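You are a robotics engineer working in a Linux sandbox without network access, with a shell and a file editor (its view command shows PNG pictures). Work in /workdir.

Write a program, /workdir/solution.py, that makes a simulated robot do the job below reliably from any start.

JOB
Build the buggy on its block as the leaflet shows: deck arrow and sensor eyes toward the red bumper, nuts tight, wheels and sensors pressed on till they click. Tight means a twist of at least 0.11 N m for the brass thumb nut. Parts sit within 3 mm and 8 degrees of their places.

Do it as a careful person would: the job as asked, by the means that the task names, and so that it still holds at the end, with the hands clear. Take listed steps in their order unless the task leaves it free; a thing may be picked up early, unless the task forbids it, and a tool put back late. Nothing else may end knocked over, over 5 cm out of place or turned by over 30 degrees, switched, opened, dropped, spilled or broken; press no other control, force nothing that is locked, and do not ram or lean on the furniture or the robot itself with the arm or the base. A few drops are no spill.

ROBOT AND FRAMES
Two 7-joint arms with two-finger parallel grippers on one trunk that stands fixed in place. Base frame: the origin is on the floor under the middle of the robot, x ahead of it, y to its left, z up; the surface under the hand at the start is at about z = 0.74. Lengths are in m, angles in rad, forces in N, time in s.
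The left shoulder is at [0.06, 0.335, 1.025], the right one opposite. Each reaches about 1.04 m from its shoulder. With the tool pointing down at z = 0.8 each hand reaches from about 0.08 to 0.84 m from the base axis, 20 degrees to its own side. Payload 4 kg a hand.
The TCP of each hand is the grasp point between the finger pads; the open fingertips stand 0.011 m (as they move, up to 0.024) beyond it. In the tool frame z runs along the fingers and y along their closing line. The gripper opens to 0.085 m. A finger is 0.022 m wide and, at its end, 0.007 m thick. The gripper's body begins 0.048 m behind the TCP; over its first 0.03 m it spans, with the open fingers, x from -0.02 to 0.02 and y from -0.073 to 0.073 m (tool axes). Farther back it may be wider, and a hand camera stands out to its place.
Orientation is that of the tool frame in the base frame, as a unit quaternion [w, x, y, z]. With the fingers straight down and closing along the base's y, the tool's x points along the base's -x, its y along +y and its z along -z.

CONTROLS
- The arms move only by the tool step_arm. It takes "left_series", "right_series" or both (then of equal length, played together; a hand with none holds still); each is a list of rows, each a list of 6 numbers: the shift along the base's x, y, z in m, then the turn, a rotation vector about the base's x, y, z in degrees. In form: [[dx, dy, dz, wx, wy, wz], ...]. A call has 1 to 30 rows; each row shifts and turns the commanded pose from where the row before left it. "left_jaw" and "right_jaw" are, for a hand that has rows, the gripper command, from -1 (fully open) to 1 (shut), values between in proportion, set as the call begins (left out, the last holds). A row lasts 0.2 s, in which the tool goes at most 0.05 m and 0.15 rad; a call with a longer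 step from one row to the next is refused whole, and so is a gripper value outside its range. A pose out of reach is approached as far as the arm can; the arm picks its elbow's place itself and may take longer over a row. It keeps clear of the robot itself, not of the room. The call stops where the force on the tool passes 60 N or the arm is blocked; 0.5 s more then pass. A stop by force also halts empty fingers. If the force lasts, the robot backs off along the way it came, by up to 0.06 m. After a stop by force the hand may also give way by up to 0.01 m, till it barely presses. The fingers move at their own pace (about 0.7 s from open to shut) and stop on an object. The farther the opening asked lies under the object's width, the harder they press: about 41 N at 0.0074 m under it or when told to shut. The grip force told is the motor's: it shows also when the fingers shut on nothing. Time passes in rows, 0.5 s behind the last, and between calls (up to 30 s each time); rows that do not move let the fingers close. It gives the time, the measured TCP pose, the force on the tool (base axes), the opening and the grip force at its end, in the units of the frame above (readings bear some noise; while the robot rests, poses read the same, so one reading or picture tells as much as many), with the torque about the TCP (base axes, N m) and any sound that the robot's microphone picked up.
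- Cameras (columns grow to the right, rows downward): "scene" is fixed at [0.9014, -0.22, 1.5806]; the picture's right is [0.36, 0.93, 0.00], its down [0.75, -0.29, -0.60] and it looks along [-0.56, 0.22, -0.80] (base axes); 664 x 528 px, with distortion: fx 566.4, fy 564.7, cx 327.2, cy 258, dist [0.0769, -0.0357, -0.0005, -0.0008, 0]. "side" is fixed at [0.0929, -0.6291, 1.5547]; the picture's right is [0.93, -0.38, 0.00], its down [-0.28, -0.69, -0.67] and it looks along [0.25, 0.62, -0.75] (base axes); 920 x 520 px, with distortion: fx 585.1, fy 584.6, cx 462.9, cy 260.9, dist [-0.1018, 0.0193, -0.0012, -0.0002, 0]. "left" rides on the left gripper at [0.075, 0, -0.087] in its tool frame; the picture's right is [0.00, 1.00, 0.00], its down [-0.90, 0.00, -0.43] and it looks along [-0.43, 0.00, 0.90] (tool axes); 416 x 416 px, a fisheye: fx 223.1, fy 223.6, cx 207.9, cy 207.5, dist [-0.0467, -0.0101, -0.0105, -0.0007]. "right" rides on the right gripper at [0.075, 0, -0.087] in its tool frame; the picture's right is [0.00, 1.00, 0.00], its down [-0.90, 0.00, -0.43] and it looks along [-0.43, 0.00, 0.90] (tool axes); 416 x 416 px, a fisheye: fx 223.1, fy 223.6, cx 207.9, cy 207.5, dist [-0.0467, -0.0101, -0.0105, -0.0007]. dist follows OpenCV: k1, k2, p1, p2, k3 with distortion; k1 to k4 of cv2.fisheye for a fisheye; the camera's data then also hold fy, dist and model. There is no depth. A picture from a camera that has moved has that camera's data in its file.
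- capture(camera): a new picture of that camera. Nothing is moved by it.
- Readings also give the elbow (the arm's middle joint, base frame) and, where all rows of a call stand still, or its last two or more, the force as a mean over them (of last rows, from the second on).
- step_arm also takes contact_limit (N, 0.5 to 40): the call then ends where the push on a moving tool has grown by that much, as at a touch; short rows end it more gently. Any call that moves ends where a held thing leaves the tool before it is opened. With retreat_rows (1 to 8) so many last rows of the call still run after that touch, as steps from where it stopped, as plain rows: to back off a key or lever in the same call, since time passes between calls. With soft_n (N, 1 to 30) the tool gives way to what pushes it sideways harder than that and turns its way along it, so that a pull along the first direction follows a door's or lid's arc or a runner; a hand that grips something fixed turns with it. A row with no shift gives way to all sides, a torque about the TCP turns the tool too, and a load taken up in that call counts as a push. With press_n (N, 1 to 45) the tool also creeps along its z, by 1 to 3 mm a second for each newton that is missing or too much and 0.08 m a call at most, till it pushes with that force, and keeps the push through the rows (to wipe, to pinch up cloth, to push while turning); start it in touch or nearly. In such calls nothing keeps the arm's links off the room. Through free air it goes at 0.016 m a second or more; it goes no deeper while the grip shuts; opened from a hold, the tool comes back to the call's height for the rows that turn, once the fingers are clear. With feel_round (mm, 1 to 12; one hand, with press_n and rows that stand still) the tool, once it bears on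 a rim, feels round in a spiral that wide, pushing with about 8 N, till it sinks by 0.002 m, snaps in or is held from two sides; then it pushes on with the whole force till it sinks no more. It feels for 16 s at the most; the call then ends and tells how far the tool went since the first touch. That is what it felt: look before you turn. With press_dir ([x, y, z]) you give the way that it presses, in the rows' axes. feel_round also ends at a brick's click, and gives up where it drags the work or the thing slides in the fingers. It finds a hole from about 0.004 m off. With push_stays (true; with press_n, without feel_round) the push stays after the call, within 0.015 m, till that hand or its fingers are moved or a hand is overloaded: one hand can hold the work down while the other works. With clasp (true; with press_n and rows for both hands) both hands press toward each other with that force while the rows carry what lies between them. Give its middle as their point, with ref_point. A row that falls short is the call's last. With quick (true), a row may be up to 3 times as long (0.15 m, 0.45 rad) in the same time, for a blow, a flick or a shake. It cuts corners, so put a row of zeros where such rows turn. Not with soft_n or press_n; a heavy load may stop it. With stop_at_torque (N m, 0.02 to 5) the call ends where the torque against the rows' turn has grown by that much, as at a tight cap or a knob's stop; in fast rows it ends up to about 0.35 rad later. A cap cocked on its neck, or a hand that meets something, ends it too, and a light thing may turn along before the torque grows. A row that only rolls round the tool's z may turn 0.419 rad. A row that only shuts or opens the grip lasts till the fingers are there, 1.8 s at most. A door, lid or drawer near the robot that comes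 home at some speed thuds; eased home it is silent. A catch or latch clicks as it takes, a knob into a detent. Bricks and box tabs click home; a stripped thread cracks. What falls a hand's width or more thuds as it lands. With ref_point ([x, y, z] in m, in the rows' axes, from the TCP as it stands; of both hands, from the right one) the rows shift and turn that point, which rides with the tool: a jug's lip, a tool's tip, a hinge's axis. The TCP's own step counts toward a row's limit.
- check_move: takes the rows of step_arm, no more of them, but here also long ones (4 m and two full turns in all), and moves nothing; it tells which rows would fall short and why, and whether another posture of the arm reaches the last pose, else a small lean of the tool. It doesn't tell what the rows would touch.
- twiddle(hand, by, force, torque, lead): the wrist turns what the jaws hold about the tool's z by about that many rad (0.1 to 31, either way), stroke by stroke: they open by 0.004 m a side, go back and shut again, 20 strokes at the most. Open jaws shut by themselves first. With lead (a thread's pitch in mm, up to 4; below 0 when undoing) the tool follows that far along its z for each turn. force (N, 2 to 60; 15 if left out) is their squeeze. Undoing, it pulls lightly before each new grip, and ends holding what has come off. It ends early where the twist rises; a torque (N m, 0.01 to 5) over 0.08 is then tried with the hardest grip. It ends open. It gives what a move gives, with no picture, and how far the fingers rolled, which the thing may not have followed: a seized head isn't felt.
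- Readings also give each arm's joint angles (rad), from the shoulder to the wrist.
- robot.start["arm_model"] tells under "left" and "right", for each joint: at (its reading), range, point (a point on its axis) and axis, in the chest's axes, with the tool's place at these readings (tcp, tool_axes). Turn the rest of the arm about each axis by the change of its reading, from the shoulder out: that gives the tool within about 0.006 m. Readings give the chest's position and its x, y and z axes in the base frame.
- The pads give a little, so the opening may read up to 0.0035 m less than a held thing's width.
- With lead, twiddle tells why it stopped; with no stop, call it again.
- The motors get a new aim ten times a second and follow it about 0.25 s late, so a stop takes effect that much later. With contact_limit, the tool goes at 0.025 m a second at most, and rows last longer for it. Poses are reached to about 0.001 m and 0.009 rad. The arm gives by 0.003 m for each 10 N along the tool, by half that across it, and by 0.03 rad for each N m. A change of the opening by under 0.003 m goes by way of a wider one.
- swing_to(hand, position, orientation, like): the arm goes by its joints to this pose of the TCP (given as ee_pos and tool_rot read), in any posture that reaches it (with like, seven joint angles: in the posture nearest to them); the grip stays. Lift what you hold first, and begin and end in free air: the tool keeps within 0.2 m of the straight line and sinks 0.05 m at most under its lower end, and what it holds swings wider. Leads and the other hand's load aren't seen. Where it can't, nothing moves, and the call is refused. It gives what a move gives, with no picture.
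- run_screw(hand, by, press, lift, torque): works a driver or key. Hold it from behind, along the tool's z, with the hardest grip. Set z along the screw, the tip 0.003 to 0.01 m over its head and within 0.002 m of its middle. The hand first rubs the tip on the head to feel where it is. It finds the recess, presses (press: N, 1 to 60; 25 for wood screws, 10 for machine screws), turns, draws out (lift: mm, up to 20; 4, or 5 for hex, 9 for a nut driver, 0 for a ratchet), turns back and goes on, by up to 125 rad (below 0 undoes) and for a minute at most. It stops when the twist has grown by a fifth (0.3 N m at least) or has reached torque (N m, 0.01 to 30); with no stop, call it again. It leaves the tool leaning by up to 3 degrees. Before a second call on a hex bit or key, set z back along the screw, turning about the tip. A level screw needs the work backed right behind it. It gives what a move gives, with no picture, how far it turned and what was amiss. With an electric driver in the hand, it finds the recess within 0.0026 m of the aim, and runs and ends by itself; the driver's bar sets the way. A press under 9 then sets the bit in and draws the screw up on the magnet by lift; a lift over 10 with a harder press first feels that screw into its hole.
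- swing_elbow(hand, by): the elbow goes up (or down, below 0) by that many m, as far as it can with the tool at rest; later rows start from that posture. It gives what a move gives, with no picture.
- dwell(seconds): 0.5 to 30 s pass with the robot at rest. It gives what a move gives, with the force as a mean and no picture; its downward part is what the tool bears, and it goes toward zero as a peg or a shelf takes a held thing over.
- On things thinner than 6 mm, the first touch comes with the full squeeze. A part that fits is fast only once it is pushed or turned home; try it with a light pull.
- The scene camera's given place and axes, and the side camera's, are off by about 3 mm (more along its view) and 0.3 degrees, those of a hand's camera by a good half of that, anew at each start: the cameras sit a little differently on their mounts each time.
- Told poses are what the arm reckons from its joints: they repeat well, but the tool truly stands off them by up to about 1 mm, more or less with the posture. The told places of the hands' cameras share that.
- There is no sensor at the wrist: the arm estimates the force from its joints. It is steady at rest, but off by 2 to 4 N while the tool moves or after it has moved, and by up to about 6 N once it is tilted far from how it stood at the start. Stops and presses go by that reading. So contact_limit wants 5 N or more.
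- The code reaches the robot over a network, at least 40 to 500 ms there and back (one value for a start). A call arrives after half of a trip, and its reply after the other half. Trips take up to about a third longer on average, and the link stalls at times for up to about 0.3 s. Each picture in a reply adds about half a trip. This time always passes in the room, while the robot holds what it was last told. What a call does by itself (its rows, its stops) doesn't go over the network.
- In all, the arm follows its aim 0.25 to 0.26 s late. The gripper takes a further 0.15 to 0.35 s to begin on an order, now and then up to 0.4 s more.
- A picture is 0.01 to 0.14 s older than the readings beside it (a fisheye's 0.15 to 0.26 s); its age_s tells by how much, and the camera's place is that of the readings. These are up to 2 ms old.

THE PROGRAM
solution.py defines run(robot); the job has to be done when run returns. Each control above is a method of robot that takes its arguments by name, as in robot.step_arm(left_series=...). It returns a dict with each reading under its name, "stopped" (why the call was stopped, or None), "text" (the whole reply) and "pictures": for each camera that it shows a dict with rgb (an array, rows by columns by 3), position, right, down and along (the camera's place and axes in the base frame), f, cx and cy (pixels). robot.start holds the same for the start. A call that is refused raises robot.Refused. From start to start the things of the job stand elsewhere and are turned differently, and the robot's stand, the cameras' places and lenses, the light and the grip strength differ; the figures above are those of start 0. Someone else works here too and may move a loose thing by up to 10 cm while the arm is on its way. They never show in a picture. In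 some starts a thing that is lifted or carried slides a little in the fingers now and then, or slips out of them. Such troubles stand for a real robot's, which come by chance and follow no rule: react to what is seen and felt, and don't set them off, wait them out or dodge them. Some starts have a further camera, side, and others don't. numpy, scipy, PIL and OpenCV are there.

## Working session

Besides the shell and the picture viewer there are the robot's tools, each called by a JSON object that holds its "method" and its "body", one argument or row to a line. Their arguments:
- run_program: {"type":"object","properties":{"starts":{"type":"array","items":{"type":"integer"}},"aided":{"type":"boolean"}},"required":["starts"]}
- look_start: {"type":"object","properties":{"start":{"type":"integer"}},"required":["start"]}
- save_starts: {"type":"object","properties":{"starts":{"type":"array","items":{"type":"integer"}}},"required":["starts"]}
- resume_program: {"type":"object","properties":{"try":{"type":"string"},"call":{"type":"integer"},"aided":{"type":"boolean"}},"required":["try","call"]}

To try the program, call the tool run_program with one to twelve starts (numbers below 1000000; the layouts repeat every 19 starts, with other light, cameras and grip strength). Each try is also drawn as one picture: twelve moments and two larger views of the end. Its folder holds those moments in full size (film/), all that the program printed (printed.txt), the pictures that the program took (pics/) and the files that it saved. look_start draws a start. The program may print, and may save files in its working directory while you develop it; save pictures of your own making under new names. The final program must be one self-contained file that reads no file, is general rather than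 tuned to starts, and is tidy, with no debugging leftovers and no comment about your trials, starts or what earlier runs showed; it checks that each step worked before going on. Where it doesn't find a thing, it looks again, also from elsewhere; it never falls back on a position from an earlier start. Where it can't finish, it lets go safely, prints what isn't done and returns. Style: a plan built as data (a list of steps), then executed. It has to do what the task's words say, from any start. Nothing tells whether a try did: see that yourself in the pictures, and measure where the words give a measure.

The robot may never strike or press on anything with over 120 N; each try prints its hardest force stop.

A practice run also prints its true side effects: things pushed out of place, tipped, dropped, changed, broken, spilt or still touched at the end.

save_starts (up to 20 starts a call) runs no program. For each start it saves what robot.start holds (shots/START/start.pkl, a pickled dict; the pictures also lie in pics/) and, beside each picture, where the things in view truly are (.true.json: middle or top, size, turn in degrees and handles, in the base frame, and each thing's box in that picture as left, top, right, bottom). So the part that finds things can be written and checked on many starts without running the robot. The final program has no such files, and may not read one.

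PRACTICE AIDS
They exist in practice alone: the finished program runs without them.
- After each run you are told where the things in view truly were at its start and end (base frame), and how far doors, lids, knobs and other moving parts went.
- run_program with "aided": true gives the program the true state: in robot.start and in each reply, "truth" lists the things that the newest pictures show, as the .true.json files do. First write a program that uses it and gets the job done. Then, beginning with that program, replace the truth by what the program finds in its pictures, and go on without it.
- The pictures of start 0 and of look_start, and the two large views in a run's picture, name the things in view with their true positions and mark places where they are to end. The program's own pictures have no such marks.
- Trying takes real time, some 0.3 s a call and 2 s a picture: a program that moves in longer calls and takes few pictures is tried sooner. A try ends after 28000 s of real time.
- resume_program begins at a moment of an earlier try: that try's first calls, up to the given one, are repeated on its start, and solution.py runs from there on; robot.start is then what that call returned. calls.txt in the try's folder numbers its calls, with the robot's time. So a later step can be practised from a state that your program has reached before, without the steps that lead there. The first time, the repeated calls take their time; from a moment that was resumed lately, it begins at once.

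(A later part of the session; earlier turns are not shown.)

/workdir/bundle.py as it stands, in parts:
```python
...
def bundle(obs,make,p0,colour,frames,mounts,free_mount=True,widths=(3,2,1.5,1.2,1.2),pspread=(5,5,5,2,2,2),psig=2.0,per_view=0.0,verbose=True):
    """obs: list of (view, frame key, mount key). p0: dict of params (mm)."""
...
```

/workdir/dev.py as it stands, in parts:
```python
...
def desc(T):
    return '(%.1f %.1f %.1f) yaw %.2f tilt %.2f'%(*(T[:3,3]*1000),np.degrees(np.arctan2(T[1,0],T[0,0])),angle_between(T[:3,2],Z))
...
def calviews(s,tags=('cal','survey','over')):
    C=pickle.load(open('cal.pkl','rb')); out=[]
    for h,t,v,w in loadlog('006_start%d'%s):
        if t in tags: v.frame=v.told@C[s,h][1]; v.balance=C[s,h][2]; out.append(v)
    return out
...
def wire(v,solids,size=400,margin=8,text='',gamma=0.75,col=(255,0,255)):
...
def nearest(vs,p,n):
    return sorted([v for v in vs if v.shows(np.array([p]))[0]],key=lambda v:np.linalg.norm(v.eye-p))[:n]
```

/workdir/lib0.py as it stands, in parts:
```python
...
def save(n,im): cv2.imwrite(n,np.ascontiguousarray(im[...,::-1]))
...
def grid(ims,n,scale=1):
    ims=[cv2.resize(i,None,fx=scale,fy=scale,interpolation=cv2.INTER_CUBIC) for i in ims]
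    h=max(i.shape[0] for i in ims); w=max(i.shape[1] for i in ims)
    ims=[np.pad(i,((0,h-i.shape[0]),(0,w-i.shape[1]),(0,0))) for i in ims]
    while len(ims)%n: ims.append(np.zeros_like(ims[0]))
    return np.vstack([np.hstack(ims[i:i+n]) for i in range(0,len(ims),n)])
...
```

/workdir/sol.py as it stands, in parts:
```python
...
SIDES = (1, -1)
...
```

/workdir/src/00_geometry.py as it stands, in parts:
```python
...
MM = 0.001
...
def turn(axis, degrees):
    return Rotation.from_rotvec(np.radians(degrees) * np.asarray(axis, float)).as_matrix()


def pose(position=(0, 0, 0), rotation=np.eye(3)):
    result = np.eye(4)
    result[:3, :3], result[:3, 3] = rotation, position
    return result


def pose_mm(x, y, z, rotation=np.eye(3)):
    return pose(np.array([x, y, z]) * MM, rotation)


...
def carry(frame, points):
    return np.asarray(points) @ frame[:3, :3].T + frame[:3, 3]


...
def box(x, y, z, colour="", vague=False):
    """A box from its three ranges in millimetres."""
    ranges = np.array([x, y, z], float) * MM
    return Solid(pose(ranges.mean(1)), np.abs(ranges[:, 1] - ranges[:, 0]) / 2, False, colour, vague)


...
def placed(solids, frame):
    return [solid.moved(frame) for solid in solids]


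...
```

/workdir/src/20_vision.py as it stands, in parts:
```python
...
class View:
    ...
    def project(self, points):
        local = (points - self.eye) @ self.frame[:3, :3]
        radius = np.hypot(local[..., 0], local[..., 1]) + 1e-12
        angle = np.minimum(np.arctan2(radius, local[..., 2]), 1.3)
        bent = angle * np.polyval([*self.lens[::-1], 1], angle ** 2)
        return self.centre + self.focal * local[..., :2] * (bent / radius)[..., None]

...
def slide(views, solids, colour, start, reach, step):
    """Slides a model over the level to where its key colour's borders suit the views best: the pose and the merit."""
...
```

View /workdir/v/a.png

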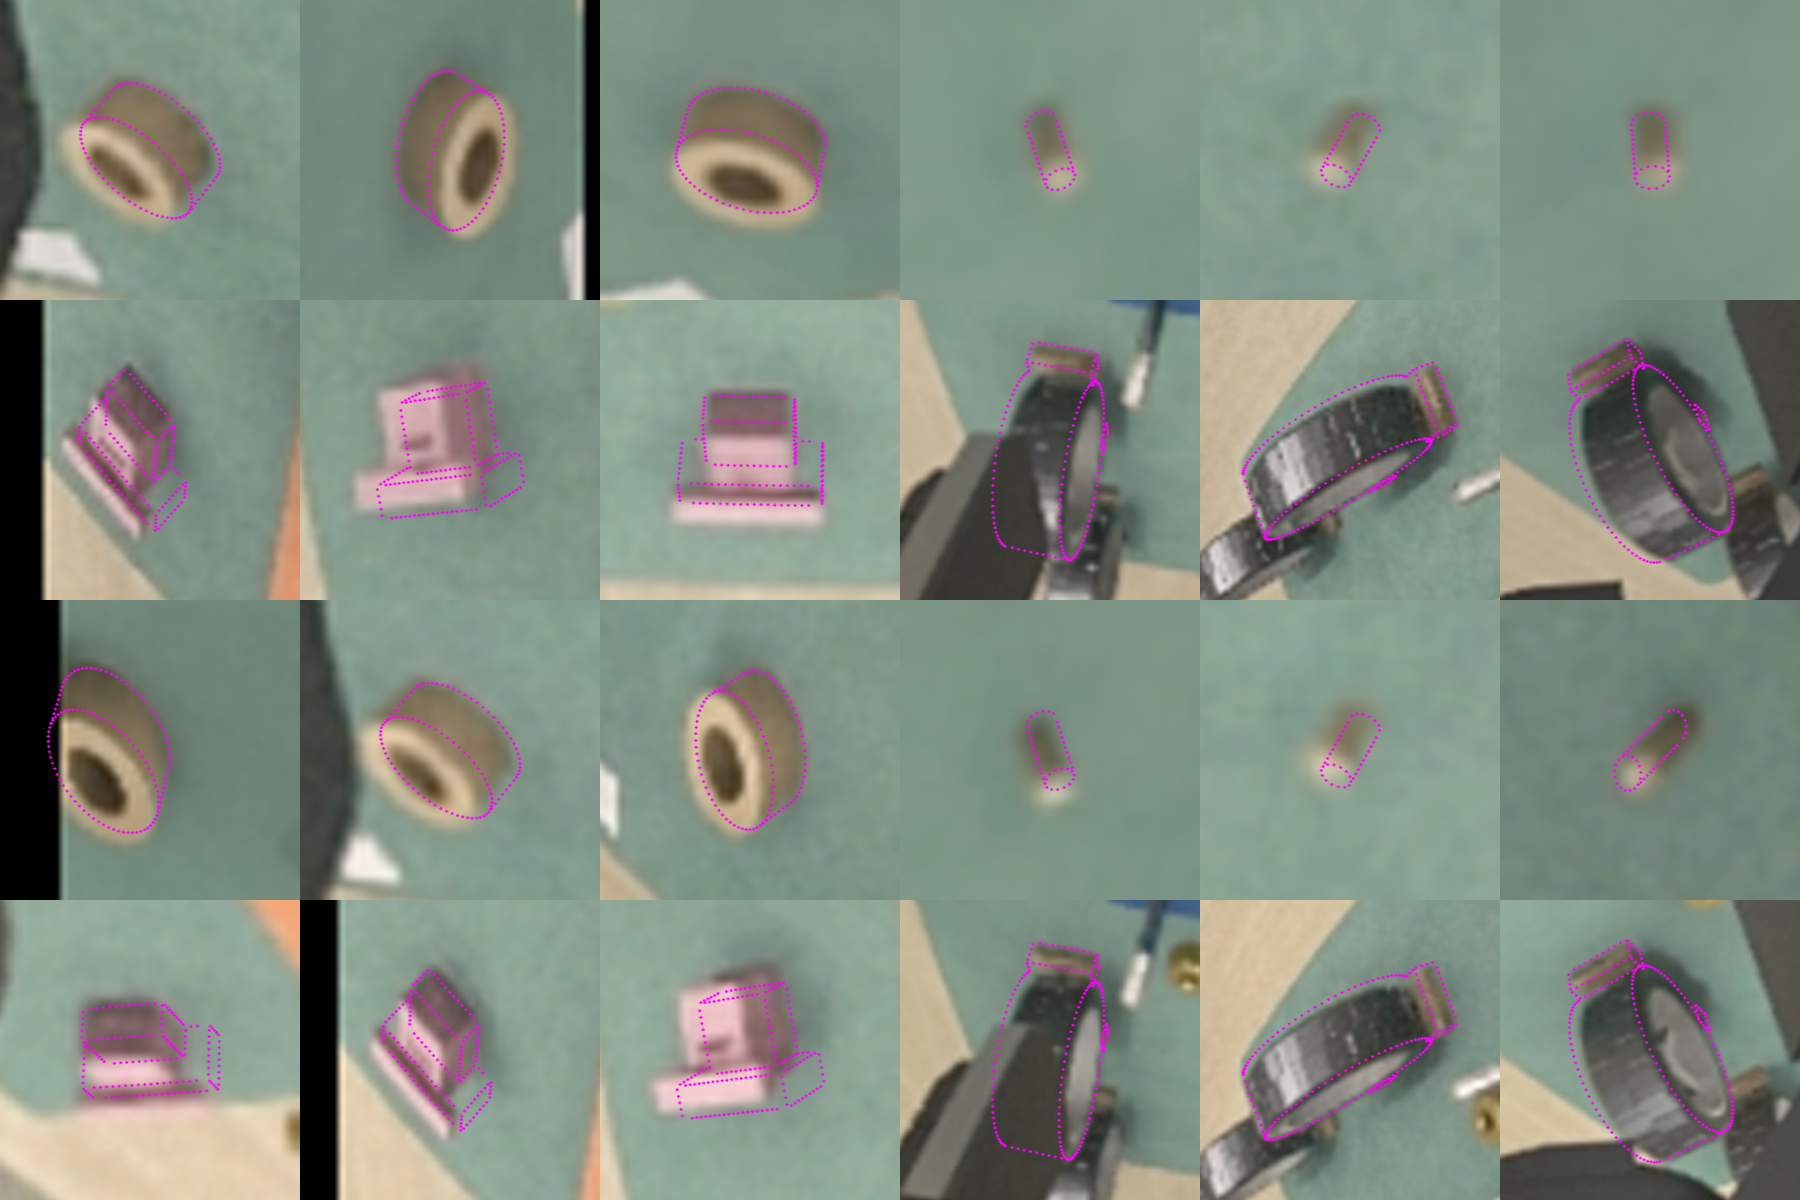

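View /workdir/v/b.png

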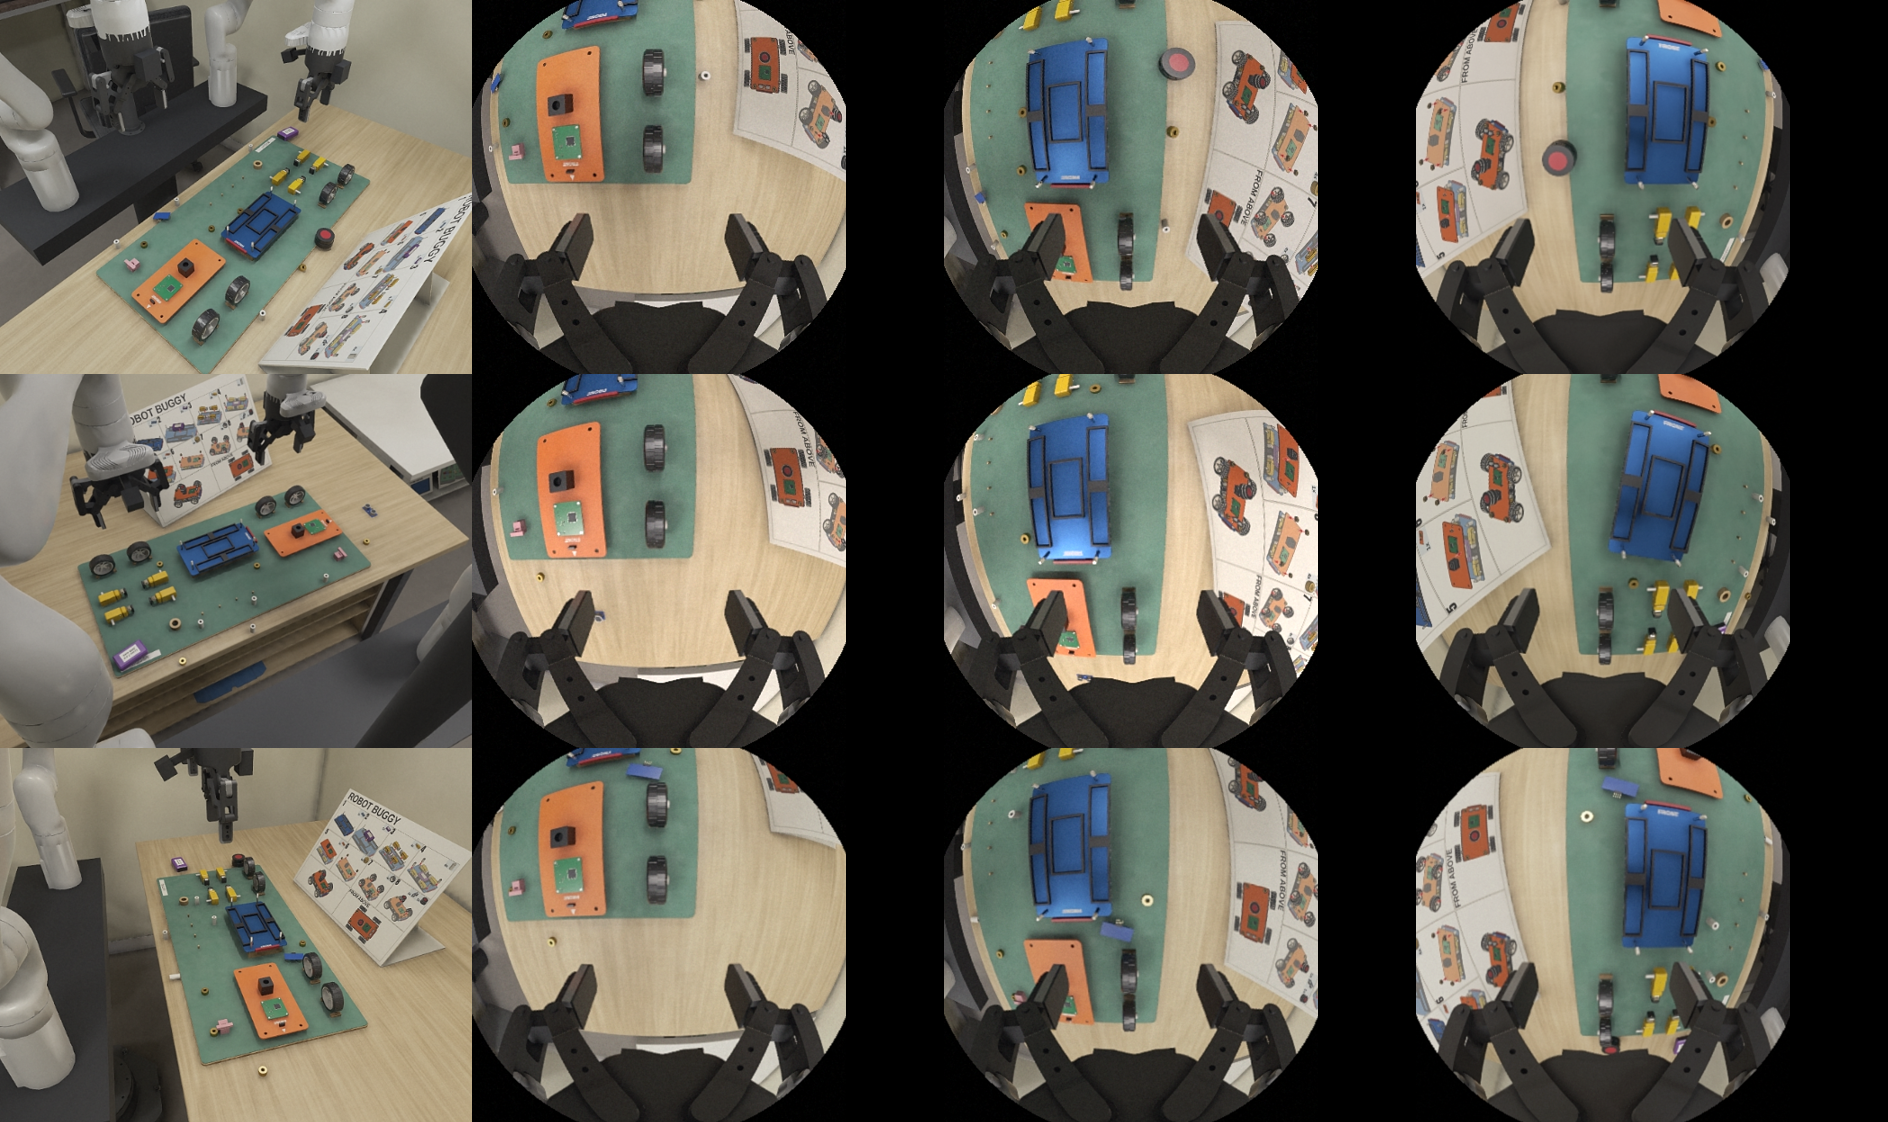

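```bash
cd /workdir && cat > c9.py <<'EOF'
from bundle import *
C=pickle.load(open('cal.pkl','rb'))
obs=[];frames={};mounts={}
for s in (2,4,5):
    Mt=C[s,'right'][0]@pose_mm(0,-40,-28); frames[s]=pose([*Mt[:2,3],0.748],turn(Z,-90))
    for v in calviews(s): obs.append((v,s,(s,v.hand))); mounts[s,v.hand]=C[s,v.hand][1]
def make(x0=268,x1=284,y0=-122,y1=-102,h=13,bx0=281,bx1=288,by0=-128,by1=-96,bz0=13,bz1=19):
    return [box((x0,x1),(y0,y1),(0,h),'red'),box((bx0,bx1),(by0,by1),(bz0,bz1),'red')]
import inspect
pp=lambda f:{k:v.default for k,v in inspect.signature(f).parameters.items()}
P,F,_,_=bundle(obs,make,pp(make),'red',frames,mounts,free_mount=False,pspread=(.2,.2,.2,.01,.01,.02),widths=(3,2,1.5,1.2),psig=3)
S=placed(make(**P),F[4]); vs=calviews(4); ims=[wire(v,S,300,10) for v in nearest(vs,S[0].frame[:3,3],6)]
# leaflet
def make(W=190,H=270): return [box((0,H),(-W,W),(-3,0),'white')]
for s,(x,y,yaw) in {4:(0.735,-0.11,-13),5:(0.75,0,0),2:(0.72,-0.1,8)}.items():
    vs=calviews(s,('survey','over'))
    if s==4: vs=[v for v in vs]
    best=max((slide(vs,make(),'white',pose((x,y,0.743),turn(Z,a)@turn(Y,-50)),100,10) for a in range(-20,21,4)),key=lambda r:r[1])
    P,F,_,_=bundle([(v,0,(s,v.hand)) for v in vs],make,pp(make),'white',{0:best[0]},mounts,free_mount=False,pspread=(20,20,2,3,5,5),widths=(16,16,11,8,6,4,3,2),psig=20,verbose=False)
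    print(s,best[1],P,desc(F[0]))
    S=placed(make(**P),F[0]); ims+=[wire(v,S,300,10) for v in nearest(vs,carry(F[0],[0.05,0,0]),2)]
save('v/a.png',grid(ims,6))
EOF
python3 c9.py
```

```text
3 1266 med 0.465
2 1181 med 0.386
1.5 1206 med 0.364
1.2 1194 med 0.353
x0=265.29,x1=286.21,y0=-121.57,y1=-104.07,h=15.24,bx0=280.23,bx1=286.54,by0=-129.01,by1=-96.67,bz0=16.22,bz1=17.55 | sd [0.26 0.69 0.23 0.2  0.29 0.25 0.27 0.42 0.27 0.36 0.26]
4 0.748088733903293 {'W': np.float64(171.2754186577651), 'H': np.float64(270.07388230827644)} (732.8 -93.1 746.9) yaw 13.99 tilt 59.97
5 0.7448543904828915 {'W': np.float64(181.6838770929708), 'H': np.float64(269.98409858145254)} (759.6 -85.8 745.5) yaw 6.31 tilt 59.98
2 0.7867593640301462 {'W': np.float64(180.85714087051687), 'H': np.float64(270.0036065088055)} (730.6 -149.4 747.2) yaw -2.40 tilt 60.40
```

View /workdir/v/a.png

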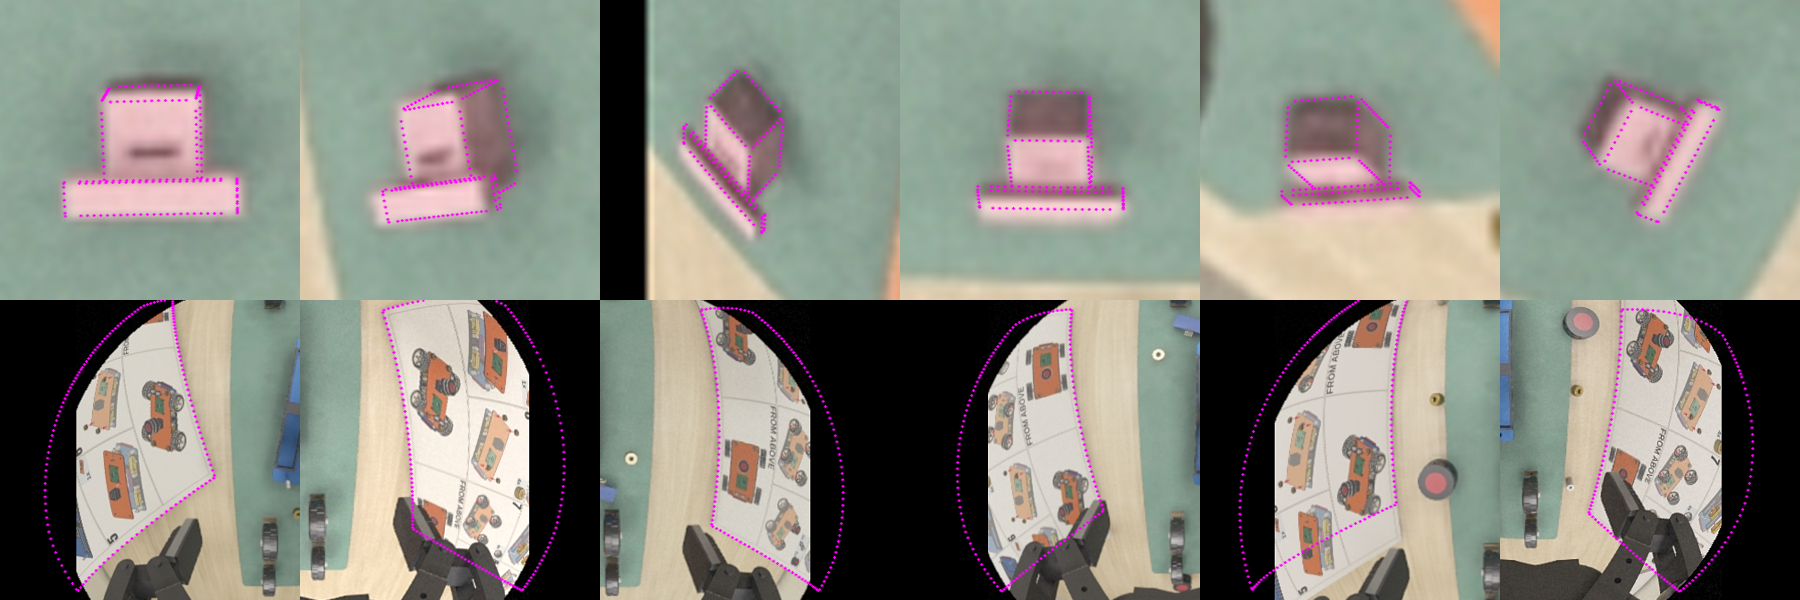

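```bash
cd /workdir && cat > c9.py <<'EOF'
from bundle import *
C=pickle.load(open('cal.pkl','rb')); mounts={k:v[1] for k,v in C.items()}
def make(W=205,H=270): return [box((0,H),(-W,W),(-3,0),'white')]
ims=[]
for s,(x,y,yaw) in {4:(0.735,-0.11,14),5:(0.76,-0.08,6),2:(0.73,-0.12,-2)}.items():
    vs=calviews(s,('survey','over'))
    best=max(((slide(vs,make(W),'white',pose((x,y,0.746),turn(Z,yaw)@turn(Y,-60)),70,5),W) for W in range(160,230,10)),key=lambda r:r[0][1])
    P,F,_,_=bundle([(v,0,(s,v.hand)) for v in vs],make,dict(W=best[1]),'white',{0:best[0][0]},mounts,free_mount=False,pspread=(20,20,2,3,5,5),widths=(11,8,6,4,3,2),psig=20,verbose=False)
    print(s,best[1],best[0][1],P,desc(F[0]))
    p=pickle.load(open('shots/%d/start.pkl'%s,'rb'))['pictures']['scene']; p={k:(np.array(v) if isinstance(v,list) else v) for k,v in p.items()}; im=p['rgb'].copy()
    for h in range(0,330,20):
        for sd in SIDES:
            u=lib0.project(p,carry(F[0],[[h*MM,sd*P['W']*MM,0]]))[0].astype(int); cv2.circle(im,tuple(u.tolist()),2,(255,0,0) if h%100 else (0,0,255),-1)
    ims.append(im)
save('v/a.png',grid(ims[:2],2,1.2))
EOF
python3 c9.py
```

```text
4 210 0.9041998210706209 {'W': np.float64(209.24415217176943)} (742.1 -130.0 747.0) yaw 14.04 tilt 59.89
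5 210 0.8996448060299488 {'W': np.float64(210.39462709623047)} (756.3 -56.8 745.6) yaw 6.29 tilt 60.20
2 210 0.8405609804041245 {'W': np.float64(209.52306984791568)} (732.0 -120.7 747.2) yaw -2.49 tilt 60.35
```

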